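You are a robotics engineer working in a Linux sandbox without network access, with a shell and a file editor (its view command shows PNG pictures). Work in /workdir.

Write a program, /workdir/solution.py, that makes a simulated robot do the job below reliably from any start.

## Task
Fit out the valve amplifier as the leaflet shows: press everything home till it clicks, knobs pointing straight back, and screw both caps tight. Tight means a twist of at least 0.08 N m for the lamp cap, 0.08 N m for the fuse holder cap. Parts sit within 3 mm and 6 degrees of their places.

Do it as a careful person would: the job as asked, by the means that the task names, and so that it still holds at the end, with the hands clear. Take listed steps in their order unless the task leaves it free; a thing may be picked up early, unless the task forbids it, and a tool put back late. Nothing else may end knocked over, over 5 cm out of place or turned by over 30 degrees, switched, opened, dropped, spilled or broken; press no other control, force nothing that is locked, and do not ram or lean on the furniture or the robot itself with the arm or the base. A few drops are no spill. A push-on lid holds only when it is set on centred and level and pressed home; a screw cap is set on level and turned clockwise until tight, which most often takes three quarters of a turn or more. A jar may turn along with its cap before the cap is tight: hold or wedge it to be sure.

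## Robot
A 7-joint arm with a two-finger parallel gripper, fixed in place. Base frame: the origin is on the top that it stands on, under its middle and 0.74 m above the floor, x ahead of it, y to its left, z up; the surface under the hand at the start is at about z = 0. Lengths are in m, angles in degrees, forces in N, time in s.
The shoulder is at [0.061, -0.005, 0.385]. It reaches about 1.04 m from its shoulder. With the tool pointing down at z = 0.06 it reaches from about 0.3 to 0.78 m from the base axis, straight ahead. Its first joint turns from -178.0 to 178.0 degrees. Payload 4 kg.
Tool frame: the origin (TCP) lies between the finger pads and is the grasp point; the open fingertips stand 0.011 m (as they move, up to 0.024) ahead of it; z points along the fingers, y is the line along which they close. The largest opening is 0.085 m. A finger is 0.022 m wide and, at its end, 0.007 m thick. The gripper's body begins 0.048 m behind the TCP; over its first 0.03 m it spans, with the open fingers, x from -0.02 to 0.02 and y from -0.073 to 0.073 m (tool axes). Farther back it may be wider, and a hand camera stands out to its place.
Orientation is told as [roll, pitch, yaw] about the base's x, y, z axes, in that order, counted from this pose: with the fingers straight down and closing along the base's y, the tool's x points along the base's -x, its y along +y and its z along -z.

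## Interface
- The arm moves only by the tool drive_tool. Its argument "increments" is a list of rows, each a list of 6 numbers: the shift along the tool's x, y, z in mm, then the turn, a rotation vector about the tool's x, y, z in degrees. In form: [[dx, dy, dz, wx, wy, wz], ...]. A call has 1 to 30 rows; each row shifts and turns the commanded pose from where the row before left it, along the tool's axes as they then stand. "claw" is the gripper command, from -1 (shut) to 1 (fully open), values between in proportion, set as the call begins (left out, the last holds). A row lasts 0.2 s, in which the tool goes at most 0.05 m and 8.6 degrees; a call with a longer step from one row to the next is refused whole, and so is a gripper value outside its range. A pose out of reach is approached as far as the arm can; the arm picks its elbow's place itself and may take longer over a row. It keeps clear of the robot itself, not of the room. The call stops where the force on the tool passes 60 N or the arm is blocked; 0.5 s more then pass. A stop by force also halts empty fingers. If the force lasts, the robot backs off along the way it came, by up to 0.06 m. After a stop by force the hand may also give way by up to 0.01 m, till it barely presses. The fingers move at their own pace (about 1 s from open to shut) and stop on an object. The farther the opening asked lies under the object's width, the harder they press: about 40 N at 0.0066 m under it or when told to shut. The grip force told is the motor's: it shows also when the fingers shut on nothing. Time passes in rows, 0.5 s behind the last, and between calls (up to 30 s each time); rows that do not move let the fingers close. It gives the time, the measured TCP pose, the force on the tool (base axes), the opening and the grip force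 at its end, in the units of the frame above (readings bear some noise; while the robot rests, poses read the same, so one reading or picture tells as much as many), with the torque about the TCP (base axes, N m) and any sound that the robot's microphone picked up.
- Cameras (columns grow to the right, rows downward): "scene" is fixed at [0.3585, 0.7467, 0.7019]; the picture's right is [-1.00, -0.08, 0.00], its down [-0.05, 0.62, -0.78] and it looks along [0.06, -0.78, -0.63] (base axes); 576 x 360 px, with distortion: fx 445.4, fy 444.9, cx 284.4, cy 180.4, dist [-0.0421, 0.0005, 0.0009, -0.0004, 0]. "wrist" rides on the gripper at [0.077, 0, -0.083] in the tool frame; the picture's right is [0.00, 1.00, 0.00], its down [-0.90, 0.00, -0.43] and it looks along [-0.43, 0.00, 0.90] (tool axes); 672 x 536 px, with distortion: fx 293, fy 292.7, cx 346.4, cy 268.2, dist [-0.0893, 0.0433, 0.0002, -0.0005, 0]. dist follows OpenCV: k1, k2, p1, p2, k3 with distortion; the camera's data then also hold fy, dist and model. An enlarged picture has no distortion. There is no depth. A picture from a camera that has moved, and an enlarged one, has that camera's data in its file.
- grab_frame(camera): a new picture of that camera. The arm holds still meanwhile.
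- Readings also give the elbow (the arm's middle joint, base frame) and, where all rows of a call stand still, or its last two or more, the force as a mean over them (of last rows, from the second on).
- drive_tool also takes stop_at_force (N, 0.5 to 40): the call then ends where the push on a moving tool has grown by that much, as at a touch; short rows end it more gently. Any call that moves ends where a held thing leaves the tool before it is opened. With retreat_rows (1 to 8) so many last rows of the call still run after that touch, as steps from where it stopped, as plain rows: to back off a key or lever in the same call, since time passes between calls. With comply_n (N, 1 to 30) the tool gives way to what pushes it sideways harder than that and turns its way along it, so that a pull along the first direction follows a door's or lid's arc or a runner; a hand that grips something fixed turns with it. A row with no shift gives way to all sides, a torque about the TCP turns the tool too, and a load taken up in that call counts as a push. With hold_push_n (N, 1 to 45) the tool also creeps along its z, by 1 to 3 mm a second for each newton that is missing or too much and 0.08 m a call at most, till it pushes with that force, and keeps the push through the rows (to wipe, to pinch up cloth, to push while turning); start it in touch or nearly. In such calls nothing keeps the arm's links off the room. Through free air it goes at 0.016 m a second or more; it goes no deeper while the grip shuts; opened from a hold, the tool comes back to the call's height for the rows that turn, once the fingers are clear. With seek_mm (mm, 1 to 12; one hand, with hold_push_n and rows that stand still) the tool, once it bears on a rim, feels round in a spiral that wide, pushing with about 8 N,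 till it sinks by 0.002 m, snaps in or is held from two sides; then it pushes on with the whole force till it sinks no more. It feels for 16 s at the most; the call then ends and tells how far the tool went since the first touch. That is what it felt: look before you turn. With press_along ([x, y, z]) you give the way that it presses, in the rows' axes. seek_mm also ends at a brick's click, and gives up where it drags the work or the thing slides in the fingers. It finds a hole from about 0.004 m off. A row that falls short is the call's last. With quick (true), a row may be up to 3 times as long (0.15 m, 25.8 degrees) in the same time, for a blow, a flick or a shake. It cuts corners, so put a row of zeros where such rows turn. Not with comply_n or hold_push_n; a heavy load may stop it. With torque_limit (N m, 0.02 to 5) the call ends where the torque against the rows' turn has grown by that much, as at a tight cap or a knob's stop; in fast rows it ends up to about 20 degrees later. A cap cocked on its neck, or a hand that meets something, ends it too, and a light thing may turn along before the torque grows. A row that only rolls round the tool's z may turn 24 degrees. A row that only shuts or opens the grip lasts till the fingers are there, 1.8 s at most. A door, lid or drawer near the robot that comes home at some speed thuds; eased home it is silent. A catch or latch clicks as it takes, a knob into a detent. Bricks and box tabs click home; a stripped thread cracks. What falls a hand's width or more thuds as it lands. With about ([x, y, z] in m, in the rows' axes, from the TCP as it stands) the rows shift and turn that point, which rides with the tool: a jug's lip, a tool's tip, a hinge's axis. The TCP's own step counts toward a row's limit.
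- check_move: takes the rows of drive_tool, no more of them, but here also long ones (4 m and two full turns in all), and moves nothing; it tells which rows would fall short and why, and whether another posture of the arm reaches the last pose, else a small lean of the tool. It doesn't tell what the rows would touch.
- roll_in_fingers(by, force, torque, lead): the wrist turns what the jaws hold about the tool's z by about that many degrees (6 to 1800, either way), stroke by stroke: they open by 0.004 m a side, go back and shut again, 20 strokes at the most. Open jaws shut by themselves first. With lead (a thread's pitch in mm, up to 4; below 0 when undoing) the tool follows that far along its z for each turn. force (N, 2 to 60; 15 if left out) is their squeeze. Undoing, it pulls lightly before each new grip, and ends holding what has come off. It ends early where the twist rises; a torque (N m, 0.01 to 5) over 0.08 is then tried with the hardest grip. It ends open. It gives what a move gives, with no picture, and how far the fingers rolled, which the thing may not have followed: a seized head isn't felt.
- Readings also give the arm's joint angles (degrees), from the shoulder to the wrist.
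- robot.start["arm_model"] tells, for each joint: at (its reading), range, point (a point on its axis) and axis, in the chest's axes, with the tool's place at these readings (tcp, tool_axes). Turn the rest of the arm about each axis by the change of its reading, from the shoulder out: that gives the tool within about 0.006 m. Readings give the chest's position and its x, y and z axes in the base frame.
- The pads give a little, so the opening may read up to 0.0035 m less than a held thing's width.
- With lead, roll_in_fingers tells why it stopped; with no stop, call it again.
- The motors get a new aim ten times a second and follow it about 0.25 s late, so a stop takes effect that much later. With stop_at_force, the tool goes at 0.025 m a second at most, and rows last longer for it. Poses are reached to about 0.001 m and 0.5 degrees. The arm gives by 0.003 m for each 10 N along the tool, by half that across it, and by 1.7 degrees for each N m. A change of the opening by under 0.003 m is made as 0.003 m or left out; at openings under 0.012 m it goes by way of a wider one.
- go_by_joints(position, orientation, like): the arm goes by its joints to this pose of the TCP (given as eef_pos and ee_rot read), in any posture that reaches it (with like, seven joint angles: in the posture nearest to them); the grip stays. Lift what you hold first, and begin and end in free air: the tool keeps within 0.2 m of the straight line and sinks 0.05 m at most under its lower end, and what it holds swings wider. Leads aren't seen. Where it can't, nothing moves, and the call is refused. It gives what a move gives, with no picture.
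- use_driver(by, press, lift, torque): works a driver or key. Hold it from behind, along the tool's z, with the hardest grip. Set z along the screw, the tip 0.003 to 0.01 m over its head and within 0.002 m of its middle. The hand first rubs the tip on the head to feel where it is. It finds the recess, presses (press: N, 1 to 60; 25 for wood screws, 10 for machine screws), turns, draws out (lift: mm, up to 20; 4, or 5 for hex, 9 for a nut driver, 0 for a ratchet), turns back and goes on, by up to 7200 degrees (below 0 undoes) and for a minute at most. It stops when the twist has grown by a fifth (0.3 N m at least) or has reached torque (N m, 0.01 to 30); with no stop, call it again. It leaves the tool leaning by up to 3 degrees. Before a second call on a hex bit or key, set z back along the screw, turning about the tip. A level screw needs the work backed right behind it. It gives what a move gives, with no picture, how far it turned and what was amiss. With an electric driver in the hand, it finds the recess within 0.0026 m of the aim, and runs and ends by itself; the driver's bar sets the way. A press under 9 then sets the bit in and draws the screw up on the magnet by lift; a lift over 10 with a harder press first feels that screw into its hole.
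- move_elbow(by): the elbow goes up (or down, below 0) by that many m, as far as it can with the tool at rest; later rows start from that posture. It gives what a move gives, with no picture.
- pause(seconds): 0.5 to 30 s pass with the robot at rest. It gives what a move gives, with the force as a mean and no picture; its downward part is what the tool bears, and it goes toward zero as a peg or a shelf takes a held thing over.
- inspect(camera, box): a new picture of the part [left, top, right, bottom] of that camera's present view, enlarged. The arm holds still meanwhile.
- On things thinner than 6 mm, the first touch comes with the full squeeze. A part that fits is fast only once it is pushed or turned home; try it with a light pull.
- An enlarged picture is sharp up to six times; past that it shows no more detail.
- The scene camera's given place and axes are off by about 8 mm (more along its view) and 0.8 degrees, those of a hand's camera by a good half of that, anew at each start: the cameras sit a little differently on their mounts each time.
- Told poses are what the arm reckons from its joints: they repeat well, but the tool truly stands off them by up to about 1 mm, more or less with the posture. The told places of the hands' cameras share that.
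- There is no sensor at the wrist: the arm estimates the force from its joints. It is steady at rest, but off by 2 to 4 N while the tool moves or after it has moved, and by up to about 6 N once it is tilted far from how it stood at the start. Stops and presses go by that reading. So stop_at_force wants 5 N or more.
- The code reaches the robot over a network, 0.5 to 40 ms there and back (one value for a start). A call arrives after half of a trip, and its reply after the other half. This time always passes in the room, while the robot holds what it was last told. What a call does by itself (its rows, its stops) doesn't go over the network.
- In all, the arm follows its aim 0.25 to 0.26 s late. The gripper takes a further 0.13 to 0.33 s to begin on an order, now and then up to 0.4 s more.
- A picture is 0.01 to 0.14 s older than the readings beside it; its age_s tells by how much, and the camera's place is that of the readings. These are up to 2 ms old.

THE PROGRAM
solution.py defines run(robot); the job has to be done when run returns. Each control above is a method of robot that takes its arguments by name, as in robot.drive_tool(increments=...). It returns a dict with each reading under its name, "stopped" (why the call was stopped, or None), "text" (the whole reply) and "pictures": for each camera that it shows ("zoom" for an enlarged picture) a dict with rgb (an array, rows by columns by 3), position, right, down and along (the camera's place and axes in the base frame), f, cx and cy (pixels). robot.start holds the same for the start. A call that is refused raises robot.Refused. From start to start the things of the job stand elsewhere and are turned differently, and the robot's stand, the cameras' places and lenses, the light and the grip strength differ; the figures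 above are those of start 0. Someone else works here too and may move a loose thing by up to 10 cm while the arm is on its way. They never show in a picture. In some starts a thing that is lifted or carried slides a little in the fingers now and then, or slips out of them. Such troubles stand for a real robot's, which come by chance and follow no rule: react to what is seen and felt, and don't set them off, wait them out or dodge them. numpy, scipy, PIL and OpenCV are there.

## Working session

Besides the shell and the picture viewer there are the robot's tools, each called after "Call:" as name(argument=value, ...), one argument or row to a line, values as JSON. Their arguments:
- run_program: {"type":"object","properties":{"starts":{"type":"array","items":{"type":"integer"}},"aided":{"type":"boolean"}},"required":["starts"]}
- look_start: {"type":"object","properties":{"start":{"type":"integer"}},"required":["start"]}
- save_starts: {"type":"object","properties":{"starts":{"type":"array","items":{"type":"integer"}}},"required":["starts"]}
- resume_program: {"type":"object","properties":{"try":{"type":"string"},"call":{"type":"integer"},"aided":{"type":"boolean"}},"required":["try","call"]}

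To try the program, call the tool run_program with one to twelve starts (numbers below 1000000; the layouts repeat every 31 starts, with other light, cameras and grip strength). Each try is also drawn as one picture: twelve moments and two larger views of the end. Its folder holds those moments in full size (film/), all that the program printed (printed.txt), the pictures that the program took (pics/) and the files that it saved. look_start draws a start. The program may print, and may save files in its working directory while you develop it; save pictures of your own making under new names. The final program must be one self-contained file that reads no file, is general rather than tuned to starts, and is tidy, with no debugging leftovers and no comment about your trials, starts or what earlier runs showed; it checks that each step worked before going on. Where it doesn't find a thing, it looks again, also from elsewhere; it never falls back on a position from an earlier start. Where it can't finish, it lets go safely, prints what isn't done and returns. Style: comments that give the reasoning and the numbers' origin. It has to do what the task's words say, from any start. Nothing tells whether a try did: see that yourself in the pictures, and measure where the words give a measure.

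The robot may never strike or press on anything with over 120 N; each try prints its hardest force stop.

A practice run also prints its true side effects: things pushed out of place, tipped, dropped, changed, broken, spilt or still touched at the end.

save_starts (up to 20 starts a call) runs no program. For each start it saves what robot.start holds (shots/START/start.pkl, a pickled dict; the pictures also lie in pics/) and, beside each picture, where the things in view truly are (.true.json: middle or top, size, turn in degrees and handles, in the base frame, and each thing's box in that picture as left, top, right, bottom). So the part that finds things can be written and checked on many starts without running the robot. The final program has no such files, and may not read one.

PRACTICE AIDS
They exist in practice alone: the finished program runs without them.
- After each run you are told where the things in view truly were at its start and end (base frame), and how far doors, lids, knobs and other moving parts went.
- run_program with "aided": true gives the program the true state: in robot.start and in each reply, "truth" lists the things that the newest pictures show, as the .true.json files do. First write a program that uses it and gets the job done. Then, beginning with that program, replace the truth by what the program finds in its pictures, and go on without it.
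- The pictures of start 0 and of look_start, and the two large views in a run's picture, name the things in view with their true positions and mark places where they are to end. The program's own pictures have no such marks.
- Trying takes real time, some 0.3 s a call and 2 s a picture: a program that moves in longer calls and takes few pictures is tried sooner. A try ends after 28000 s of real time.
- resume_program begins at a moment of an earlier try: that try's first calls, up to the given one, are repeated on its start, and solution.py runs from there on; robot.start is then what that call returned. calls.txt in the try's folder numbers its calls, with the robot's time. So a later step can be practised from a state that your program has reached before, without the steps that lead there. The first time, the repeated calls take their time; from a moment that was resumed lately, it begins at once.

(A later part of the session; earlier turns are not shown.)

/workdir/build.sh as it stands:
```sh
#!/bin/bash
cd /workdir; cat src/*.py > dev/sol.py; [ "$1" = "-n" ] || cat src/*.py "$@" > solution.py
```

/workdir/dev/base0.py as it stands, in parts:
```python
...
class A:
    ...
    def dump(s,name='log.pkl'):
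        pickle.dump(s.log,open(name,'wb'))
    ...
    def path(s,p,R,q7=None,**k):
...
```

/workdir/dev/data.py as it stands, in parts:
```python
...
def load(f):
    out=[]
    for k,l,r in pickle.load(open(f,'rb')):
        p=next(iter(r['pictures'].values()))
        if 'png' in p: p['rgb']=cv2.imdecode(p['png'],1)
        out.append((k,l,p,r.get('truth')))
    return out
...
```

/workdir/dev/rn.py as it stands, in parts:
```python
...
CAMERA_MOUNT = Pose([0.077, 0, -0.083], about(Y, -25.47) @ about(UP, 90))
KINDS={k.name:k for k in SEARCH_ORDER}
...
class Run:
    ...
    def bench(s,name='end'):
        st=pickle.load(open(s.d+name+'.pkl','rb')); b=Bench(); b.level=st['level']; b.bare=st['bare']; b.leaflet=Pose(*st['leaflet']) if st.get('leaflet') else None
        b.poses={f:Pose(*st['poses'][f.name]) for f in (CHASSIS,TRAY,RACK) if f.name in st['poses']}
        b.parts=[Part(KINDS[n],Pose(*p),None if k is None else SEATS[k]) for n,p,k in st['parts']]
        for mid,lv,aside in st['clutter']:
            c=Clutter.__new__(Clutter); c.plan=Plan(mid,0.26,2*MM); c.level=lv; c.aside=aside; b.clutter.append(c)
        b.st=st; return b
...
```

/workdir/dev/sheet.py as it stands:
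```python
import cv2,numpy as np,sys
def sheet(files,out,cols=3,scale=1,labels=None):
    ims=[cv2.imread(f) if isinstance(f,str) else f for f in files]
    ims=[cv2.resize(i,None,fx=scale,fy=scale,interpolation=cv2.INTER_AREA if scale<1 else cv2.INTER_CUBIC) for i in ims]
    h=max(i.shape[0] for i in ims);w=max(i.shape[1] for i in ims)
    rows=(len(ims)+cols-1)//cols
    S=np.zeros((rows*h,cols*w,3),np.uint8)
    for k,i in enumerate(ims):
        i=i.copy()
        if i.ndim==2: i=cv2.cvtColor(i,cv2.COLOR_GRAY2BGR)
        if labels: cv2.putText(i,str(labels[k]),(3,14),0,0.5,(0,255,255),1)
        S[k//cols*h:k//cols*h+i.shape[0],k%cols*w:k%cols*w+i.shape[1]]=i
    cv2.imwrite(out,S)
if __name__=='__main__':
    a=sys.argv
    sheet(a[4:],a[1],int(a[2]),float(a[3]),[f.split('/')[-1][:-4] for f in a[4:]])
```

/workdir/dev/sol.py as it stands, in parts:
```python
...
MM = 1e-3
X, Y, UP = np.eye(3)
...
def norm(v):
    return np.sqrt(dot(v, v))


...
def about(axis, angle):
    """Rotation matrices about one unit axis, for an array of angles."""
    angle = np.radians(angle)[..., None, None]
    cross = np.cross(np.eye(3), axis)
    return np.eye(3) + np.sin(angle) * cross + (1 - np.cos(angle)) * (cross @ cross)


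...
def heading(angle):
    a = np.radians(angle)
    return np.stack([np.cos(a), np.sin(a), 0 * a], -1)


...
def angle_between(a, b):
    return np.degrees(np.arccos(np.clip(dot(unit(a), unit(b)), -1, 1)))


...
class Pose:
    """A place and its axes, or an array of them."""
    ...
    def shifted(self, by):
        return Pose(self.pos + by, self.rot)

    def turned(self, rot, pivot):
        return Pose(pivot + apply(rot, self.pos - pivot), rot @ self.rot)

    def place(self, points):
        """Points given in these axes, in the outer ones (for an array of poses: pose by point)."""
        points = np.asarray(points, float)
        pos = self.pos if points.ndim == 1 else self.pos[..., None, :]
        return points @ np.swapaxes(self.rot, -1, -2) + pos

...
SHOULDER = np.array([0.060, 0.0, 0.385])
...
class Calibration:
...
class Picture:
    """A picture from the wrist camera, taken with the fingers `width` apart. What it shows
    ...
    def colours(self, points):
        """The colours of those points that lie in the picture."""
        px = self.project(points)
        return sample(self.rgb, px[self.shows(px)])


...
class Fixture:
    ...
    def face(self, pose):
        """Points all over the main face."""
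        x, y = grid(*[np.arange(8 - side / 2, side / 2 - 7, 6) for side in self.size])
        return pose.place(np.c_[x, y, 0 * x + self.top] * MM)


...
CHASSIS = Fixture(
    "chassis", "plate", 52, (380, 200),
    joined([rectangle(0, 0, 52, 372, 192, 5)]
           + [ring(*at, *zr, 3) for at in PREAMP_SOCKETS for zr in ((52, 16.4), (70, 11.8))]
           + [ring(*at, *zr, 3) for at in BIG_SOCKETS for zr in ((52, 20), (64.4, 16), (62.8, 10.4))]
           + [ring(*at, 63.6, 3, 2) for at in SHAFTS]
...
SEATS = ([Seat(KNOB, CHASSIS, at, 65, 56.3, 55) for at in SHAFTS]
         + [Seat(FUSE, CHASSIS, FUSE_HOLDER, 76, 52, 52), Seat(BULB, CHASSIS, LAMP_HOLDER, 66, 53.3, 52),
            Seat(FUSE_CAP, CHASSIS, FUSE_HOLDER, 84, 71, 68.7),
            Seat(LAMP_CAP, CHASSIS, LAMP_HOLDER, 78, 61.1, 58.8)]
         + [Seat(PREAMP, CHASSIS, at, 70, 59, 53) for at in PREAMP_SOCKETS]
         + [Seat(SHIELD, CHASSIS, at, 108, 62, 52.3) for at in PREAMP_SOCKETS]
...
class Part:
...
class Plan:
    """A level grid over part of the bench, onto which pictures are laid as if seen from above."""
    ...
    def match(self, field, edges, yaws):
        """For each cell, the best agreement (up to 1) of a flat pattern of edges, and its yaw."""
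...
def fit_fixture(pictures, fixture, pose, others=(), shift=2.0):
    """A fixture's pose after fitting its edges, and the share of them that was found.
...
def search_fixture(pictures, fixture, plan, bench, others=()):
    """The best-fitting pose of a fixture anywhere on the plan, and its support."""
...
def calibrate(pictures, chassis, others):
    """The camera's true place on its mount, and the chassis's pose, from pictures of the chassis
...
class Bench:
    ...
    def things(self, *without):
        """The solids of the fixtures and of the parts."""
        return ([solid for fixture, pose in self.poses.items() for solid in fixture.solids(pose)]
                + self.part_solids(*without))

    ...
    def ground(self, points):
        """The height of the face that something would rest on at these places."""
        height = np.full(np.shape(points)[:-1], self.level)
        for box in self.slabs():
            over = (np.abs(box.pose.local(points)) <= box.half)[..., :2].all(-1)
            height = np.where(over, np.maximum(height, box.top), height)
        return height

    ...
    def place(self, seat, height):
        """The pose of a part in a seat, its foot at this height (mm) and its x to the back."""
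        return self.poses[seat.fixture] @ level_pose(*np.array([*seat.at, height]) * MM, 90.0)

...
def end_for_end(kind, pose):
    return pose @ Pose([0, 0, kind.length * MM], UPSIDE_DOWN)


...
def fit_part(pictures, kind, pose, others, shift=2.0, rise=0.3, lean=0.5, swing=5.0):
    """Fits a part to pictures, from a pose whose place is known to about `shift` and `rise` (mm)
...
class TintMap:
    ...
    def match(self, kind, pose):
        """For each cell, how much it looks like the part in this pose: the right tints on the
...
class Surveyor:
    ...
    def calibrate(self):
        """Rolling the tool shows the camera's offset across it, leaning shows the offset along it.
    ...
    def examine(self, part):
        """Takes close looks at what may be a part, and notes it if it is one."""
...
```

```bash
cd /workdir; sed -n 1,139p src/25_pictures.py; sed -n 140,256p src/40_vision.py | grep -n "^def \|^    \"\"\"" ; cat dev/dev.py; ls runs/041_start191/pics | grep png | head -12; cat runs/041_start191/pics/703_zoom.json
```

```text
# --------------------------------------------------------------------------------------
# Pictures
# --------------------------------------------------------------------------------------

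# Colours are judged after the chassis's cream plate has been balanced to PLATE_RGB. A hue is
# 100 * log(red / green) and 100 * log(blue / green); shade moves it along the line given here.
PLATE_RGB = np.array([175, 170, 137])
HUES = {"grey": ((-7, 4), (5, -12)), "brass": ((10, -62), (38, -160)), "rust": ((40, -42), (55, -65)),
        "red": ((75, 0), (170, 0)), "bench": ((13, -32), (40, -88)), "rack": ((18, -19), (33, -48)),
        "felt": ((-19, -22), (-45, -17)), "cloth": ((-21, 24), (-65, 70)),
        "maroon": ((28, 0), (55, -15)), "plate": ((3, -24), (8, -32))}
GREY, BRASS, RUST, RED, WOOD, BLACK, CLOTH = range(7)  # a picture's tints; wood is bench or rack
HUE_RANGE = 170


@functools.cache
def hue_table():
    """For each hue, how like it is to each of HUES (0 to 1)."""
    steps = np.arange(-HUE_RANGE, HUE_RANGE + 1)
    hues = np.stack(np.meshgrid(steps, steps, indexing="ij"), -1)[:, :, None]
    start, end = np.moveaxis(np.array(list(HUES.values()), float), 1, 0)
    share = np.clip(dot(hues - start, end - start) / dot(end - start, end - start), 0, 1)
    likeness = np.exp(-norm(hues - start - share[..., None] * (end - start)) / 3)
    return (likeness / likeness.sum(-1, keepdims=True)).astype(np.float32)


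def sample(image, px):
    """Bilinear samples of an image at pixel places of any array shape; 0 outside it."""
    flat = px.reshape(-1, 2).astype(np.float32)
    padded = np.zeros((-(-max(len(flat), 1) // 256) * 256, 2), np.float32)
    padded[:len(flat)] = flat
    values = cv2.remap(image, padded.reshape(-1, 256, 2), None, cv2.INTER_LINEAR)
    return values.reshape(len(padded), -1)[:len(flat)].reshape(px.shape[:-1] + image.shape[2:])


def told_pose(data):
    """A camera's pose as its picture's data tell it. Its axes are right, down and along."""
    axes = np.stack([data["right"], data["down"], data["along"]], -1)
    return Pose(data["position"], Rotation.from_matrix(axes).as_matrix())


@dataclass
class Calibration:
    mount: Pose                                      # the told camera pose in the tool's frame
    mount_error: Pose = field(default_factory=Pose)  # takes the told camera pose to the true one
    plate_rgb: tuple = tuple(PLATE_RGB)              # the plate's colour in today's light

    def balanced(self, rgb):
        return (rgb * (PLATE_RGB / self.plate_rgb)).astype(np.float32)

    def darkness(self, rgb):
        """1 up to a third of the plate's brightness, 0 from half of it on."""
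        return np.clip((85 - self.balanced(rgb)[..., 1]) / 30, 0, 1)

    def likeness(self, rgb):
        """How like each of HUES these colours are."""
        logs = 100 * np.log(self.balanced(rgb) + 5)  # the 5 keeps grain from colouring dark places
        red, blue = (np.clip(logs[..., k] - logs[..., 1], -HUE_RANGE, HUE_RANGE).round().astype(int)
                     for k in (0, 2))
        return hue_table()[red + HUE_RANGE, blue + HUE_RANGE]


class Picture:
    """A picture from the wrist camera, taken with the fingers `width` apart. What it shows
    within `margin` of the fingers is not used."""

    def __init__(self, data, calibration, width, margin=3 * MM):
        self.rgb, self.calibration = np.asarray(data["rgb"]), calibration
        self.told = told_pose(data)
        self.tool = self.told @ calibration.mount.inverse()
        self.focal = np.array([data["f"], data.get("fy", data["f"])])
        self.centre = np.array([data["cx"], data["cy"]]) - 0.5  # told from the pixels' corners
        self.dist = np.array(data.get("dist", np.zeros(5)), float)
        self.size = np.array(self.rgb.shape[1::-1])
        hand = self.covered([self.tool.place(corners) for corners, _ in hand_blocks(width)[:12]], margin)
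        self.open = np.pad(255 * (1 - hand)[4:-4, 4:-4], 4)
        tone = self.tone()
        dx, dy = (cv2.Sobel(tone, -1, *order, scale=1 / 8) for order in ((1, 0), (0, 1)))
        self.tensor = np.dstack([dot(dx, dx), dot(dx, dy), dot(dy, dy)])
        self.grain = max(float(np.median(np.sqrt(self.tensor[..., 0] + self.tensor[..., 2]))), 0.03)

    @property
    def pose(self):
        return self.told @ self.calibration.mount_error

    def tone(self):
        """The square root of the brightness, which evens out edges in shade and in glare."""
        return cv2.GaussianBlur(np.sqrt(self.rgb.astype(np.float32)), (0, 0), 0.7)

    def tints(self):
        """For each pixel, how much it has of each tint (0 to 255)."""
        rgb = cv2.GaussianBlur(self.rgb.astype(np.float32), (0, 0), 0.8)
        like = self.calibration.likeness(rgb)
        black = like[..., GREY] * self.calibration.darkness(rgb)
        bench, rack, cloth = (like[..., list(HUES).index(hue)] for hue in ("bench", "rack", "cloth"))
        return (255 * np.dstack([like[..., :WOOD], bench + rack, black, cloth])).astype(np.uint8)

    def cloth(self):
        """The pixels that show the cloth, but for a border of two."""
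        smooth = cv2.GaussianBlur(self.tints[..., CLOTH], (0, 0), 1.3)
        return cv2.erode((smooth > 165).astype(np.uint8), np.ones((5, 5)))

    def veiled(self, points):
        """Which of these points of a part have the cloth in front of them."""
        return sample(self.cloth, self.project(points)) > 0

    def project(self, points, pose=None):
        local = (pose or self.pose).local(points)
        xy = np.clip(local[..., :2] / np.maximum(local[..., 2:], 1e-3), -3, 3)
        if self.dist.any():
            k1, k2, p1, p2 = self.dist[:4]
            r2 = np.minimum(dot(xy, xy), 3)[..., None]
            xy = xy * (1 + k1 * r2 + k2 * r2 ** 2 + 2 * (xy @ [p2, p1])[..., None]) + r2 * [p2, p1]
        return xy * self.focal + self.centre

    def pixel_size(self, point):
        return self.pose.local(point)[..., 2] / self.focal[0]

    def covered(self, bodies, margin):
        """Which pixels show one of these convex bodies, each given by its corners."""
        mask = np.zeros(self.rgb.shape[:2], np.uint8)
        for corners in bodies:
            points = (corners[:, None] + margin * np.vstack([np.eye(3), -np.eye(3)])).reshape(-1, 3)
            px = self.project(points[self.pose.local(points)[:, 2] > 5 * MM])
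            if len(px) > 2:
                cv2.fillConvexPoly(mask, cv2.convexHull(px.round().astype(np.int32)), 1)
        return mask

    def shows(self, px):
        return sample(self.open, px) == 255

    def colours(self, points):
        """The colours of those points that lie in the picture."""
        px = self.project(points)
        return sample(self.rgb, px[self.shows(px)])


29:def moved_level(pose, x):
30:    """A pose shifted by x[:3] (mm) and turned about the upright by x[3]."""
34:def fixture_edges(fixture, others=()):
35:    """The `edges` function of fit_edges for a fixture; what is in sight is worked out once."""
46:def fit_fixture(pictures, fixture, pose, others=(), shift=2.0):
47:    """A fixture's pose after fitting its edges, and the share of them that was found.
56:def face_share(pictures, fixture, pose):
57:    """How much of a fixture's face has its own hue."""
62:def search_fixture(pictures, fixture, plan, bench, others=()):
63:    """The best-fitting pose of a fixture anywhere on the plan, and its support."""
76:def search_leaflet(pictures, row):
77:    """The leaflet's pose behind the chassis, or None: where pictures show paper just inside the
98:def calibrate(pictures, chassis, others):
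99:    """The camera's true place on its mount, and the chassis's pose, from pictures of the chassis


# ---------------- development wrapper ----------------
import pickle, time, sys, traceback
TN={'knob':'amplifier knob','fuse':'mains fuse','bulb':'pilot bulb','shield':'valve shield','rectifier':'rectifier valve'}
class Spy:
    def __init__(s, robot):
        s.r=robot; s.start=robot.start; s.Refused=robot.Refused; s.n=0; s.f=open('log.txt','w'); s.e=open('ev.txt','w'); s.last=robot.start; s.truth=[]; s.widths={}; s.truths={}
    def ev(s,*a):
        print(s.n,'t%.0f'%s.last['time'],*a,file=s.e,flush=True); print('   #',*a,file=s.f,flush=True)
    def __getattr__(s,name):
        def call(**k):
            s.n+=1
            try: r=getattr(s.r,name)(**k)
            except s.Refused as e:
                print(s.n,name,'REFUSED',e,file=s.f); raise
            if name in('grab_frame','inspect'):
                s.truth=r.get('truth',[]); s.widths[s.n]=s.last['width']; s.truths[s.n]=s.truth; print(s.n,name,file=s.f)
            elif 'eef_pos' in r:
                s.last=r
                kk={a:(b if a!='increments' else len(b)) for a,b in k.items() if a not in('like','position','orientation','press_along')}
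                kk=' '.join('%s=%s'%(a[:5],round(b,2)) for a,b in kk.items())
                print(s.n,name[:5],kk,'t',r['time'],np.round(np.array(r['eef_pos'])*1e3,1).tolist(),np.round(r['ee_rot']).astype(int).tolist(),'F',r['ft_force'],'Tz',r['ft_torque'][2],'w',round(r['width']*1e3,1),round(r['gripper_force']),'q',[round(x) for x in r['joint angles']],r.get('heard') or '',(r['stopped'] or '')[:70],file=s.f,flush=True)
                if r.get('heard') and 'snap' not in str(r['heard']): s.ev('HEARD',r['heard'])
                if r['stopped'] and 'as was asked' not in r['stopped']: s.ev('STOP',r['stopped'][:110])
            return r
        return call
def mm(v): return '(%s)'%' '.join('%.1f'%x for x in np.asarray(v)*1e3)
def pdesc(p): return '%s %s %s'%(p.kind.name,'(%d %d %d)'%tuple(p.middle*1e3),'up%.0f'%angle_between(p.pose.axis,UP) if p.upright else 'LY%.0f/%.0f'%(bearing(p.pose.axis),angle_between(p.pose.axis,UP)))
def terr(R,p):
    T=[t for t in R.truth if t['name']==TN.get(p.kind.name,p.kind.name)]
    if not T: return ''
    t=min(T,key=lambda t:norm(t['centre']-p.middle)); d=p.middle-t['centre']
    return 'T%s/%s'%(mm(d),t['tilt']) if norm(d)<0.03 else ''
def snap(job,name):
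    b=job.bench; pk=lambda P:(np.array(P.pos),np.array(P.rot)); c=job.arm.calibration
    pickle.dump(dict(parts=[(p.kind.name,pk(p.pose),SEATS.index(p.seat) if p.seat else None) for p in b.parts],poses={f.name:pk(p) for f,p in b.poses.items()},
      clutter=[(c_.plan.middle,c_.level,c_.aside) for c_ in b.clutter],level=b.level,bare=b.bare,leaflet=b.leaflet and pk(b.leaflet),err=pk(c.mount_error),mount=pk(c.mount),plate=c.plate_rgb,widths=job.arm.robot.widths,truths=job.arm.robot.truths if name=='end' else {},
      load=(job.mover.load.kind.name,pk(job.mover.load.pose)) if job.mover.load else None,tool=pk(job.arm.tool),failed=[pk(p) for p in job.planner.failed]),open(name+'.pkl','wb'))
def hook(owner,name,after=None,before=None):
    f=getattr(owner,name) if not isinstance(owner,dict) else owner[name]
    def g(*a,**k):
        c=before(*a,**k) if before else None
        r=f(*a,**k)
        if after: after(r,c,*a,**k)
        return r
    if isinstance(owner,dict): owner[name]=g
    else: setattr(owner,name,g)
def run(robot):
    R=Spy(robot); job=Job(R); G=globals(); last={}; ev=R.ev; cpu=time.process_time(); troubles=[]
    def keep(key): return lambda r,c,*a,**k: last.__setitem__(key,r)
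    for n in('fit_part','fit_either_way','fit_held','fit_fixture','along_pointer'): hook(G,n,keep(n))
    sc=lambda s:'%d/%d'%(s.edges*100,s.tints*100)
    hook(G,'calibrate',lambda r,c,*a:ev('calib',mm(r[0].pos),rotvec_of(r[0].rot).round(2),'chassis',mm(r[1].pos),'%.1f s%.2f'%(r[1].yaw,r[2])))
    hook(Arm,'align',lambda r,c,s,*a:ev('align',mm(s.offset),mm(s.calibration.mount.pos)))
    hook(Surveyor,'study',lambda r,c,s,p,side:ev('study',mm(p[:2]),'missing',{k.name:n for k,n in s.missing().items()}))
    hook(Surveyor,'locate',lambda r,c,s,f,*a:r and ev('located',f.name,mm(s.bench.poses[f].pos),'%.1f'%s.bench.poses[f].yaw))
    hook(Surveyor,'examine',lambda r,c,s,p:ev('examine',pdesc(last['fit_either_way'].part),sc(last['fit_either_way']),'ok' if last['fit_either_way'].certainty>0.46 else 'NO',terr(R,last['fit_either_way'].part)))
    hook(Surveyor,'search',lambda r,c,*a,**k:snap(job,'s%04d'%R.n))
    hook(Surveyor,'confirm',lambda r,c,s,p,P,**k:(len(P)==1 or not r or 'shift' in k) and ev(' glance%s'%(len(P) if len(P)>1 else ''),p.kind.name,sc(last['fit_part']),'d',mm(last['fit_part'].part.pose.pos-c.pos),'a%.1f'%angle_between(c.axis,last['fit_part'].part.pose.axis),'z%.1f'%(p.pose.pos[2]*1e3),
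         ('ptr %.1f%s'%(wrap(p.pose.yaw-job.bench.poses[CHASSIS].yaw-90),'' if last.get('along_pointer') else '?')) if p.kind is KNOB else '',terr(R,p),'' if r else 'FAIL'),lambda s,p,P,**k:p.pose)
    def tdesc(T):
        if not T: return None
        tool=T.part.pose@T.grip
        if not T.goals: return '%s c%.1f DRAG %s tilt%.0f'%(pdesc(T.part),T.cost,mm(T.drag),angle_between(tool.axis,-UP))
        g=T.goals[0]
        return '%s c%.1f %sa%.0f h%.0f tilt%.0f -> %s'%(pdesc(T.part),T.cost,'END ' if abs(T.grip.rot[2,1])>.7 else '',angle_between(T.grip.axis,-UP),T.grip.place([0,0,tip_reach(T.width)])[2]*1e3,angle_between(tool.axis,-UP),'seat' if g.seat and g.seat.fixture is CHASSIS else 'stand' if g.pose.axis[2]>.7 else 'lay')
    def planned(r,c,*a,**k):
        ev('PLAN',tdesc(r),'cpu%.0f'%(time.process_time()-c))
        if not r or r.cost>6: snap(job,'p%04d'%R.n)
    for n in('choose',): hook(Planner,n,planned,lambda *a,**k:time.process_time())
    hook(Planner,'stroke',lambda r,c,*a:ev(' stroke tilt%.0f sweep%.0f'%(angle_between(r[0].axis,-UP),r[2])))
    hook(Handler,'grip',lambda r,c,s,tool,w,p:p.seat or ev(' grip w%.1f/%.1f f%.0f'%(s.arm.width*1e3,w*1e3,s.arm.reading['gripper_force']),'off',mm(tool.local(s.arm.tool.pos))))
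    hook(Handler,'sound',lambda r,c,s,tool,p:ev(' sound dz%.1f tool%.1f'%((p.middle[2]-c)*1e3,(s.arm.tool.pos[2]-tool.pos[2])*1e3)),lambda s,tool,p:p.middle[2])
    def held(r,c,s,**k):
        if 'fit_held' not in last: return
        S=last.pop('fit_held'); d=(s.arm.tool@c).inverse()@S.part.pose
        ev(' held',sc(S),'d',mm(S.part.pose.pos-(s.arm.tool@c).pos),'a%.1f'%angle_between(d.axis,UP),('spin%.1f%s'%((c.inverse()@s.mover.load.pose).yaw,'' if last.get('along_pointer') else '?')) if S.part.kind is KNOB else '','TAKEN' if norm(c.pos-s.mover.load.pose.pos)>1e-5 else '',terr(R,S.part))
    hook(Handler,'measure_held',held,lambda s,**k:s.mover.load.pose)
    hook(Handler,'refit',lambda r,c,s,f:ev(' refit s%.2f'%last['fit_fixture'][1],mm((r@c).pos-c.pos),'%.2f'%r.yaw),lambda s,f:s.bench.poses[f])
    hook(Handler,'insert',lambda r,c,s,g,t:ev(' inserted foot',mm(s.held().pose.pos-s.bench.place(g.seat,0).pos),'clicks',s.arm.clicks-c),lambda s,*a:s.arm.clicks)
    hook(Handler,'press_on_top',lambda r,c,s,p:ev(' top press',p.clicked))
    hook(Handler,'true_pointer',lambda r,c,s,seat:ev(' trued by %.1f'%wrap(s.arm.tool.yaw-c),'left',last['along_pointer'] and round(wrap(last['along_pointer'].yaw-s.bench.place(seat,0).yaw),1)),lambda s,seat:s.arm.tool.yaw)
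    hook(Mover,'cross_over',lambda r,c,s,g,q,f:r or ev(' NOCROSS',mm(g.pos),'tilt%.0f'%angle_between(g.axis,-UP),q.round(),s.arm.joints.round()))
    hook(Handler,'screw_tight',lambda r,c,s,p:ev(' screwed',r))
    def rec(s,t,seat): ev('TROUBLE',t); troubles.append('%d:%s'%(R.n,str(t)[:40])); snap(job,'t%04d'%R.n)
    hook(Job,'recover',None,rec)
    hook(Job,'fill',None,lambda s,seat:ev('== seat',SEATS.index(seat),seat.kind.name))
    G['print']=lambda *a,**k:__import__('builtins').print(*a,**k) if 'file' in k else None
    try:
        try: experiment(job,R) if "experiment" in G else job.run()
        except (Trouble,Hopeless) as t: ev('GAVE UP',t)
        job.finish()
    except Exception: ev('EXC',traceback.format_exc()); sys.stdout.write(traceback.format_exc()[-400:])
    snap(job,'end'); del G['print']
    print('done',len(job.done),'t%.0f'%R.last['time'],'cpu%.0f'%(time.process_time()-cpu),'calls',R.n,'rss',__import__('resource').getrusage(0).ru_maxrss//1024,len(troubles),'troubles',' | '.join(troubles[:3]))
000_scene.png
000_wrist.png
004_wrist.png
008_wrist.png
013_wrist.png
017_wrist.png
022_wrist.png
025_wrist.png
029_wrist.png
033_wrist.png
034_zoom.png
037_wrist.png
{"position": [0.3386, -0.0388, 0.2888], "right": [-0.9819, -0.0522, 0.1822], "down": [0.0684, 0.7988, 0.5976], "along": [-0.1768, 0.5993, -0.7809], "f": 1412.5, "cx": 342.7, "cy": 352.9, "age_s": 0.03}
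```

```bash
cd /workdir; cat src/50_arm.py; cat dev/x5.py; grep -n "PREAMP_SOCKETS\|BIG_SOCKETS" -A1 src/30_things.py | head -40
```

```text
# --------------------------------------------------------------------------------------
# Driving the arm
# --------------------------------------------------------------------------------------

FULLY_OPEN = 0.085
STILL = [0.0] * 6


class Arm:
    """The robot's controls in terms of poses. All poses are in the frame that the wrist camera's
    told places are in; the tool's readings stand off that by a small constant, which is added."""

    def __init__(self, robot):
        self.robot, self.reading = robot, robot.start
        self.lens = robot.start["pictures"]["wrist"]
        self.offset = np.zeros(3)
        self.calibration = Calibration(self.tool.inverse() @ told_pose(self.lens))
        self.clicks = 0

    @property
    def tool(self):
        rot = Rotation.from_euler("xyz", self.reading["ee_rot"], degrees=True).as_matrix()
        return Pose(self.reading["eef_pos"] + self.offset, rot @ POINTING_DOWN)

    @property
    def joints(self):
        return np.array(self.reading["joint angles"], float)

    @property
    def width(self):
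        return float(self.reading["width"])

    @property
    def camera(self):
        return self.tool @ self.calibration.mount @ self.calibration.mount_error

    def align(self, tools, cameras):
        """Tells the readings' offset from the camera's mount, which alone turns with the tool.
        It takes the told poses of both, with the tool turned and leaning different ways."""
        rows = np.vstack([np.c_[np.eye(3), rot] for rot in tools.rot])
        fit = np.linalg.lstsq(rows, (cameras.pos - tools.pos).ravel(), rcond=None)[0]
        axes = Rotation.from_matrix((tools.inverse() @ cameras).rot).mean().as_matrix()
        self.offset, self.calibration.mount = self.offset + fit[:3], Pose(fit[3:], axes)

    def is_at(self, pose):
        """Whether a free move has got there, but for what the next one makes up."""
        return norm(self.tool.pos - pose.pos) < 8 * MM and norm(rotvec_of(self.tool.rot.T @ pose.rot)) < 4

    def ask(self, control, **arguments):
        reply = getattr(self.robot, control)(**arguments)
        self.clicks += any(sound in str(reply.get("heard")) for sound in ("snap", "click"))
        return reply

    def call(self, control, **arguments):
        self.reading = self.ask(control, **arguments)
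        if "left the tool" in (self.reading["stopped"] or ""):
            raise Dropped("the part slipped out of the fingers", self.tool.pos)
        return self.reading

    def follow(self, poses, rest=0, **options):
        """Drives through the poses, one row each. Returns why it was stopped, or None.
        Rows count from the measured pose, so whatever the last move left over is made up."""
        steps = [a.inverse() @ b for a, b in zip([self.tool, *poses], poses)]
        rows = [[*map(float, step.pos / MM), *map(float, rotvec_of(step.rot))] for step in steps]
        rows += [STILL] * rest
        for first in range(0, len(rows), 30):
            stopped = self.call("drive_tool", increments=rows[first:first + 30], **options)["stopped"]
            if stopped:
                return stopped
        return None

    def glide(self, goal, step=0.03, **options):
        """Drives straight to a pose in rows of at most `step`."""
        return self.follow(list(straight_way(self.tool, goal, step)), **options)

    def settle(self, goal, within=0.35 * MM):
        """The joints stick and slip by up to 1 mm, so steer out what a move left over."""
        for _ in range(4):
            if norm((goal.pos - self.tool.pos) * [1, 1, 0.5]) < within:
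                break
            self.follow([self.tool.toward(goal, 0.8)], rest=1)

    def set_posture(self, goal, q):
        """Goes to a pose by the joints, which unlike rows also sets the elbow and the wrist.
        Tells whether the arm found a way."""
        angles = Rotation.from_matrix(goal.rot @ POINTING_DOWN).as_euler("xyz", degrees=True)
        try:
            return not self.call("go_by_joints", position=(goal.pos - self.offset).tolist(),
                                 orientation=angles.tolist(), like=q.tolist())["stopped"]
        except self.robot.Refused:
            return False

    def open_to(self, width):
        self.follow([], rest=1, claw=float(np.clip(2 * width / FULLY_OPEN - 1, -1, 1)))

    def push_down(self, force, poses=(), rest=0, **options):
        """Bears straight down with this force, at rest or while following the poses."""
        along = (-UP @ self.tool.rot).tolist()
        return self.follow(poses, rest, hold_push_n=force, press_along=along, **options)

    def picture(self):
        data = self.ask("grab_frame", camera="wrist")["pictures"]["wrist"]
        return Picture(data, self.calibration, self.width)

    def close_up(self, point, radius, margin=3 * MM):
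        """An enlarged picture of the ball about a point."""
        lens, rim = self.lens, self.camera.local(point) + radius * np.array([X, Y, -X, -Y])
        xy = rim[:, :2] / np.maximum(rim[:, 2:], 1e-3)
        r2, (k1, k2) = np.minimum(dot(xy, xy), 2)[:, None], lens["dist"][:2]
        px = lens["f"] * xy * (1 + k1 * r2 + k2 * r2 ** 2) + [lens["cx"], lens["cy"]]
        size = np.array(lens["rgb"].shape[1::-1])
        # Past six times an enlarged picture shows no more detail.
        half = size / 2 * np.clip((np.ptp(px, axis=0) / size).max(), 1 / 6, 0.9)
        middle = np.clip((px.min(0) + px.max(0)) / 2, half, size - half)
        box = np.round(np.r_[middle - half, middle + half]).astype(int).tolist()
        data = self.ask("inspect", camera="wrist", box=box)["pictures"]["zoom"]
        return Picture(data, self.calibration, self.width, margin)



# experiment: the part is not where the program believes it is in the fingers
def experiment(job,R):
    arm,mv=job.arm,job.mover
    rng=np.random.default_rng(int(R.start['pictures']['wrist']['rgb'].sum())%100000)
    pick=Handler.pick; count=collections.Counter(); now=[None]; lost=[]
    def sliding(s,transfer):
        pick(s,transfer); load=mv.load
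        if count[now[0]]<1 and rng.random()<0.6 and abs(load.pose.axis[1])<0.7:
            count[now[0]]+=1
            lying=s.held().lying
            most=min(15,0.8*load.kind.length)
            d=rng.uniform(0.5,1)*most*rng.choice([-1,-1,1]); a=0
            load.pose=load.pose@Pose(UP*d*MM)
            R.ev('SLIDE',load.kind.name,'lying' if lying else 'up','%.1f %.1f'%(d,a))
    Handler.pick=sliding
    job.surveyor.find_chassis(); job.surveyor.search()
    for k,seat in enumerate(SEATS):
        now[0]=k
        try: job.fill(seat); job.done.append(seat)
        except Hopeless as t:
            R.ev('GAVE UP',t); lost.append(k); job.plans=[]
            for step in (job.unload,job.handler.put_down_here):
                if mv.load:
                    with contextlib.suppress(Trouble): step()
    sys.stdout.write('lost %s\n'%lost)
144:PREAMP_SOCKETS = [(-150, -2), (-95, -2), (-40, -2)]
145:BIG_SOCKETS = [(25, -2), (87, -2), (150, -2)]
146-LAMP_HOLDER, FUSE_HOLDER = (115, -68), (162, -68)
--
150:           + [ring(*at, *zr, 3) for at in PREAMP_SOCKETS for zr in ((52, 16.4), (70, 11.8))]
151:           + [ring(*at, *zr, 3) for at in BIG_SOCKETS for zr in ((52, 20), (64.4, 16), (62.8, 10.4))]
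152-           + [ring(*at, 63.6, 3, 2) for at in SHAFTS]
--
158:    rods=([(*at, 12.3, 52, 70) for at in PREAMP_SOCKETS] + [(*at, 16, 52, 64.5) for at in BIG_SOCKETS]
159-          + [(*at, 3, 52, 65) for at in SHAFTS] + [(-60, 68, 16.5, 52, 102)]
```

```bash
cd /workdir; ./build.sh -n; cd dev; cat > l1.py <<'E'
from rn import *
d='/workdir/runs/041_start191/pics/'
cal=Calibration(CAMERA_MOUNT)
def pic(n,w=0.085):
    j=json.load(open(d+n+'.json')); j['rgb']=cv2.imread(d+n+'.png')[...,::-1]
    return Picture(j,cal,w)
if not os.path.exists('cal191.pkl'):
    P=[pic('%03d_wrist'%k) for k in (8,13,17,22,25,29)]
    pose,s=search_fixture([pic('004_wrist')],CHASSIS,Plan(SHOULDER*[1,1,0]+0.3*heading(15),0.45,3*MM),0)
    err,pose,s=calibrate(P,pose,[])
    print(err.pos,pose.pos,pose.yaw,s)
    cal.mount_error=err
    plate=np.vstack([p.colours(CHASSIS.face(pose)) for p in P])
    pickle.dump(((err.pos,err.rot),(pose.pos,pose.rot),tuple(np.median(plate,0))),open('cal191.pkl','wb'))
e,c,pl=pickle.load(open('cal191.pkl','rb')); cal.mount_error=Pose(*e); cal.plate_rgb=pl
b=Bench(); b.poses[CHASSIS]=Pose(*c); b.level=c[0][2]
b.poses[CHASSIS]=fit_fixture([pic('%03d_wrist'%k) for k in (684,688,692,698)],CHASSIS,b.poses[CHASSIS])[0]
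b.parts=[Part(s.kind,b.place(s,s.home),s) for s in SEATS[:12]]
if __name__=='__main__':
    seat=SEATS[12]
    P=[pic(n+'_zoom') for n in ('703','706','710')]
    t=time.time()
    print('upright',[round(fit_part(P,seat.kind,b.place(seat,h),b.things(),1,1.5,2).certainty,2) for h in np.arange(seat.home,seat.snug+8,3)],time.time()-t)
    for lean in (8,16,24):
        out=[]
        for a in range(0,360,45):
            p=b.place(seat,seat.snug).turned(about(heading(a),lean),b.place(seat,seat.mouth).pos)
            s=fit_part(P,seat.kind,p,b.things(),1.5,1.5,5)
            out.append('%.2f/%.0f'%(s.certainty,angle_between(s.part.pose.axis,UP)))
            if s.certainty>0.55: print('   ',s.part.middle*1e3,s.part.pose.pos*1e3-b.place(seat,0).pos*1e3,s.edges,s.tints)
        print(lean,out,time.time()-t)
E
python3 l1.py
```

```text
[ 0.00241379 -0.00321426  0.00171956] [ 0.28533662  0.12660183 -0.00033794] 88.54570068138945 0.6992113958179642
upright [0.17, 0.17, 0.2, 0.17, 0.17] 0.28823304176330566
8 ['0.18/11', '0.17/11', '0.22/12', '0.34/14', '0.33/14', '0.17/7', '0.16/10', '0.16/12'] 0.62967848777771
16 ['0.17/19', '0.27/22', '0.27/14', '0.42/16', '0.49/21', '0.14/14', '0.15/22', '0.16/13'] 0.8718612194061279
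    [288.88240399  93.3985827   84.72192993] [-2.55738993 -3.65276516 60.13088001] 0.6733517609628563 0.8424602108958461
    [289.11429813  93.41863026  85.05049632] [-1.94820098 -4.00075721 60.54747726] 0.6087501999754493 0.8500002736965749
24 ['0.16/22', '0.26/23', '0.24/24', '0.65/25', '0.58/25', '0.15/20', '0.17/25', '0.19/19'] 1.1084434986114502
```

```bash
cd /workdir/dev; grep -n "examine\|GAVE\|== seat 1[0-3]" ../runs/040_start186/ev.txt | sed -n '1,200p' | awk -F: '$1>100' | cut -c1-140 | head -50; ls ../runs/040_start186/pics | wc -l; ls -d ../runs/035* ../runs/038* ; ls ../runs/035_start163/pics | wc -l
```

```text
140:632 t966 == seat 10 preamp valve
152:704 t1070 examine preamp valve (705 221 9) LY-45/89 31/97 NO 
153:717 t1097 examine preamp valve (644 281 9) LY135/90 40/96 NO 
154:726 t1116 examine preamp valve (674 256 9) LY144/91 28/93 NO 
167:801 t1231 examine preamp valve (431 63 61) LY144/91 65/86 ok T(-0.6 1.1 -1.1)/90
168:811 t1246 examine preamp valve (719 211 9) LY135/92 28/94 NO 
169:822 t1264 examine preamp valve (642 288 10) LY-45/90 40/93 NO 
170:833 t1283 examine preamp valve (674 273 10) LY-48/92 23/94 NO 
181:876 t1366 == seat 11 preamp valve
195:931 t1462 == seat 12 preamp valve
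197:958 t1498 examine preamp valve (599 331 9) LY-44/90 42/93 NO 
198:969 t1521 examine preamp valve (508 104 27) up0 25/58 NO T(1.8 1.8 -19.0)/25
199:980 t1542 examine preamp valve (687 430 10) LY150/88 29/98 NO 
201:1013 t1603 examine preamp valve (292 -184 124) LY-135/89 18/69 NO 
204:1060 t1674 examine preamp valve (-323 -126 13) LY-43/103 12/71 NO 
205:1070 t1689 examine preamp valve (-252 -85 9) LY76/94 13/19 NO 
207:1098 t1729 examine preamp valve (889 495 10) LY57/89 7/77 NO 
208:1107 t1746 examine preamp valve (735 478 9) LY-45/90 45/94 NO 
209:1116 t1759 examine preamp valve (594 338 9) LY-45/89 43/93 NO 
211:1150 t1824 examine preamp valve (-217 -447 10) LY-46/89 20/30 NO 
215:1162 t1847 examine preamp valve (-101 -9 10) LY91/87 15/95 NO 
217:1193 t1899 examine preamp valve (509 107 27) up0 33/64 NO T(2.5 4.9 -18.8)/25
218:1203 t1914 examine preamp valve (505 113 27) LY-76/117 19/55 NO T(-1.2 10.3 -18.9)/25
219:1215 t1937 examine preamp valve (404 561 19) LY45/90 13/22 NO 
221:1246 t1984 examine preamp valve (376 -528 9) LY-46/90 15/89 NO 
222:1258 t2008 examine preamp valve (349 -624 39) LY-135/90 14/60 NO 
223:1272 t2032 examine preamp valve (428 -549 10) LY-135/91 15/27 NO 
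225:1302 t2084 examine preamp valve (494 112 30) LY-21/62 28/53 NO T(-12.1 9.2 -15.7)/25
226:1314 t2108 examine preamp valve (705 247 9) LY145/89 23/93 NO 
227:1328 t2134 examine preamp valve (622 -195 9) LY134/91 16/99 NO 
229:1355 t2171 examine preamp valve (591 335 9) LY135/92 42/97 NO 
230:1364 t2185 examine preamp valve (507 109 27) up1 32/65 NO T(0.0 6.2 -18.9)/25
231:1375 t2203 examine preamp valve (510 110 50) LY-127/61 37/54 NO T(3.4 8.0 4.4)/25
233:1403 t2247 examine preamp valve (316 -464 27) LY-62/180 19/84 NO 
234:1417 t2272 examine preamp valve (364 -513 10) LY-46/90 19/90 NO 
235:1447 t2318 examine preamp valve (-113 -448 27) up0 0/57 NO 
237:1475 t2360 examine preamp valve (574 -145 9) LY131/86 15/99 NO 
238:1487 t2382 examine preamp valve (554 -137 27) LY-136/180 14/96 NO 
239:1499 t2404 examine preamp valve (527 -230 10) LY-52/95 23/79 NO 
241:1527 t2444 examine preamp valve (-314 -347 10) LY-45/90 23/21 NO 
242:1536 t2458 examine preamp valve (-326 -161 8) LY45/91 18/69 NO 
243:1548 t2500 examine preamp valve (-225 -56 9) LY63/87 15/60 NO 
245:1578 t2560 examine preamp valve (529 132 47) up0 11/2 NO 
246:1587 t2571 examine preamp valve (594 339 10) LY-44/89 42/91 NO 
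247:1599 t2593 examine preamp valve (734 479 10) LY135/90 43/94 NO 
249:1629 t2642 examine preamp valve (-221 -443 10) LY-43/94 25/17 NO 
253:1641 t2664 examine preamp valve (-101 0 11) LY-90/92 13/92 NO 
257:1659 t2709 examine preamp valve (-94 42 8) LY66/91 13/98 NO 
259:1689 t2760 examine preamp valve (510 92 50) LY106/122 22/51 NO T(4.0 -10.0 4.4)/25
260:1699 t2776 examine preamp valve (505 106 27) up0 29/64 NO T(-1.7 3.1 -18.9)/25
1320
../runs/035_start160
../runs/035_start161
../runs/035_start162
../runs/035_start163
../runs/035_start164
../runs/035_start165
../runs/035_start166
../runs/035_start167
../runs/038_start172
../runs/038_start173
../runs/038_start174
../runs/038_start176
../runs/038_start177
../runs/038_start179
../runs/038_start180
../runs/038_start181
1590
```

```bash
cd /workdir/dev; cat > l2.py <<'E'
from rn import *
import re
def fit_leaning(pictures, kind, middle, bench, others):
    rough=[]
    floor=bench.ground(middle)
    for slope,count in ((22,8),(48,12)):
        for side,lift in itertools.product(np.arange(count)*360/count,(0,12,24)):
            rot=about(heading(side),slope)
            pose=Pose(middle,rot)@Pose([0,0,-kind.length/2*MM])
            pose=pose.shifted(UP*(floor+lift*MM-pose.place(kind.hull)[:,2].min()))
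            for way in (pose,end_for_end(kind,pose)):
                rough.append(fit_part(pictures,kind,way,[],shift=3,rise=4,lean=8,swing=8))
    fits=[]
    for s in sorted(rough,key=lambda s:-s.score)[:4]:
        for _ in range(2): s=fit_part(pictures,kind,s.part.pose,others,shift=1.5,rise=1.5,lean=4,swing=4)
        fits.append(s)
    return max(fits,key=lambda s:s.score)
def events(r):
    R=Run(r)
    for l in open(R.d+'ev.txt'):
        m=re.match(r'(\d+) t\d+ examine (.*?) \((\S+) (\S+) (\S+)\) (\S+) (\d+)/(\d+) (ok|NO) ?(.*)',l)
        if m: yield R,int(m[1]),KINDS[m[2]],np.array([float(m[k]) for k in (3,4,5)])*MM,m[9],m[10],l.strip()
def bench_at(R,n):
    f=[x for x in sorted(glob.glob(R.d+'[spt][0-9]*.pkl'),key=lambda x:x[-8:]) if int(x[-8:-4])>=n]
    return R.bench(os.path.basename(f[0])[:-4] if f else 'end')
if __name__=='__main__':
    mode=sys.argv[1]
    for r in sys.argv[2:]:
        for R,n,kind,mid,ok,T,l in events(r):
            if ok=='ok' or (mode=='T')!=bool(T): continue
            if mode=='list': continue
            ks=[k for k in sorted(R.files) if k<=n][-3:]
            P=[R.pic(k) for k in ks]; b=bench_at(R,n); t=time.time()
            b.parts=[p for p in b.parts if norm(p.middle-mid)>0.012 or p.kind is not kind]
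            s=fit_leaning(P,kind,mid,b,b.things())
            tr=''
            if T:
                m=re.match(r'T\((\S+) (\S+) (\S+)\)',T); true=mid-np.array([float(m[k]) for k in (1,2,3)])*MM
                tr='err %s'%((s.part.middle-true)*1e3).round()
            print(r,l[:90],'=> %.2f'%s.certainty,'%d/%d'%(s.edges*100,s.tints*100),'tilt%.0f'%angle_between(s.part.pose.axis,UP),tr,'%.0fs'%(time.time()-t),flush=True)
E
for r in 35_start16{0,1,2,3,4,5,6,7} 40_start186 40_start188; do echo $r $(grep -c "examine.* NO *$" ../runs/0$r/ev.txt) $(grep "examine.* NO T" ../runs/0$r/ev.txt | sed 's/.*examine \([a-z ]*\) (.*\/\([0-9]*\)$/\1:\2/' | sort | uniq -c | tr '\n' ';' | tr -s ' '); done; timeout 500 python3 l2.py T 40:186
```

```text
35_start160 0
35_start161 19
35_start162 6 7 knob:90;
35_start163 27 9 knob:90;
35_start164 4 1 power valve:93;
35_start165 0 3 knob:90;
35_start166 35 1 knob:180;
35_start167 52
40_start186 68 11 preamp valve:25;
40_start188 0
40:186 969 t1521 examine preamp valve (508 104 27) up0 25/58 NO T(1.8 1.8 -19.0)/25 => 0.66 71/75 tilt25 err [-0.  2. -1.] 4s
40:186 1193 t1899 examine preamp valve (509 107 27) up0 33/64 NO T(2.5 4.9 -18.8)/25 => 0.68 73/75 tilt25 err [-1.  2. -0.] 4s
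40:186 1203 t1914 examine preamp valve (505 113 27) LY-76/117 19/55 NO T(-1.2 10.3 -18.9)/25 => 0.65 67/85 tilt25 err [-0.  1. -1.] 4s
40:186 1302 t2084 examine preamp valve (494 112 30) LY-21/62 28/53 NO T(-12.1 9.2 -15.7)/25 => 0.63 67/79 tilt25 err [-0.  1. -1.] 4s
40:186 1364 t2185 examine preamp valve (507 109 27) up1 32/65 NO T(0.0 6.2 -18.9)/25 => 0.65 70/74 tilt25 err [-1.  1. -1.] 4s
40:186 1375 t2203 examine preamp valve (510 110 50) LY-127/61 37/54 NO T(3.4 8.0 4.4)/25 => 0.66 70/75 tilt25 err [-0.  2. -0.] 4s
40:186 1689 t2760 examine preamp valve (510 92 50) LY106/122 22/51 NO T(4.0 -10.0 4.4)/25 => 0.44 48/71 tilt25 err [ 2. -2. -0.] 4s
40:186 1699 t2776 examine preamp valve (505 106 27) up0 29/64 NO T(-1.7 3.1 -18.9)/25 => 0.68 73/75 tilt25 err [-1.  1. -1.] 4s
40:186 1791 t2922 examine preamp valve (507 103 27) up0 29/60 NO T(0.3 0.8 -18.8)/25 => 0.68 72/75 tilt26 err [-1.  2. -1.] 4s
40:186 1860 t3035 examine preamp valve (507 110 27) up0 32/59 NO T(0.3 7.7 -18.8)/25 => 0.66 71/74 tilt25 err [-0.  1. -0.] 4s
40:186 1961 t3200 examine preamp valve (519 84 27) up0 16/8 NO T(12.8 -18.8 -18.9)/25 => 0.23 29/37 tilt64 err [  9. -15.   5.] 4s
```

```bash
cd /workdir/dev; export OMP_NUM_THREADS=1; (timeout 560 python3 l2.py F 40:186 35:161 35:162 > /tmp/f1.txt 2>&1 &) ; timeout 560 python3 l2.py F 35:163 35:166 35:167 35:164 > /tmp/f2.txt 2>&1; cat /tmp/f1.txt /tmp/f2.txt | wc -l; cat /tmp/f1.txt /tmp/f2.txt | awk -F'=> ' '{print $2" | "$1}' | sort -r | head -25
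```

```text
209
0.58 66/59 tilt119  3s | 35:161 846 t1328 examine lamp cap (396 -138 14) LY-13/179 36/33 NO 
0.56 61/66 tilt40  1s | 35:167 654 t942 examine knob (248 -476 27) LY-1/97 25/51 NO 
0.54 65/45 tilt62  3s | 35:161 916 t1432 examine lamp cap (391 -132 11) LY135/84 40/45 NO 
0.53 56/79 tilt43  4s | 35:166 918 t1409 examine fuse (283 586 35) LY-42/180 40/33 NO 
0.51 59/53 tilt63  3s | 35:161 692 t1090 examine lamp cap (390 -133 11) LY128/86 42/43 NO 
0.48 50/77 tilt150  4s | 35:166 408 t601 examine fuse (355 696 3) LY137/89 31/90 NO 
0.45 45/99 tilt141  5s | 35:166 682 t1006 examine fuse (395 646 5) LY-180/90 43/83 NO 
0.44 55/40 tilt153  1s | 35:167 552 t790 examine knob (179 -378 20) LY176/102 30/42 NO 
0.43 50/50 tilt50  1s | 35:167 397 t581 examine knob (243 -471 10) LY-4/90 39/63 NO 
0.43 43/99 tilt132  4s | 40:186 1355 t2171 examine preamp valve (591 335 9) LY135/92 42/97 NO 
0.43 43/96 tilt130  4s | 40:186 1587 t2571 examine preamp valve (594 339 10) LY-44/89 42/91 NO 
0.42 45/71 tilt136  1s | 35:167 1462 t2110 examine knob (252 -480 33) LY155/87 38/55 NO 
0.42 41/96 tilt30  1s | 35:167 2960 t4479 examine knob (328 -479 28) LY-162/99 23/88 NO 
0.41 43/78 tilt118  5s | 35:166 907 t1392 examine fuse (512 640 25) LY1/93 42/74 NO 
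0.41 41/95 tilt139  4s | 40:186 1116 t1759 examine preamp valve (594 338 9) LY-45/89 43/93 NO 
0.39 47/44 tilt134  1s | 35:163 1376 t2093 examine knob (180 -333 8) LY134/180 34/47 NO 
0.39 42/68 tilt54  2s | 35:167 2816 t4271 examine knob (332 -477 9) LY53/180 18/72 NO 
0.39 41/72 tilt127  1s | 35:167 2976 t4506 examine knob (331 -472 9) LY-105/180 18/76 NO 
0.39 39/97 tilt128  4s | 40:186 2031 t3303 examine preamp valve (594 338 10) LY-45/90 44/94 NO 
0.38 48/39 tilt11  4s | 35:167 1901 t2797 examine bulb (284 143 65) up1 35/34 NO 
0.38 38/97 tilt121  4s | 40:186 2043 t3323 examine preamp valve (735 477 11) LY136/89 42/94 NO 
0.37 37/94 tilt154  4s | 40:186 1107 t1746 examine preamp valve (735 478 9) LY-45/90 45/94 NO 
0.36 37/89 tilt59  5s | 35:166 370 t536 examine fuse (343 819 2) LY-149/87 34/73 NO 
0.35 48/27 tilt49  3s | 35:163 1107 t1700 examine bulb (-79 340 13) up0 31/27 NO 
0.35 44/37 tilt11  4s | 35:167 1155 t1661 examine bulb (287 136 65) up1 39/29 NO 
```

```bash
cd /workdir/dev; python3 rn.py 4 0.5 35:161 846 916 692 35:167 654 552 397 1901 35:166 918 408 682 35:163 1376 35:167 1462
```

```text
(no output)
```

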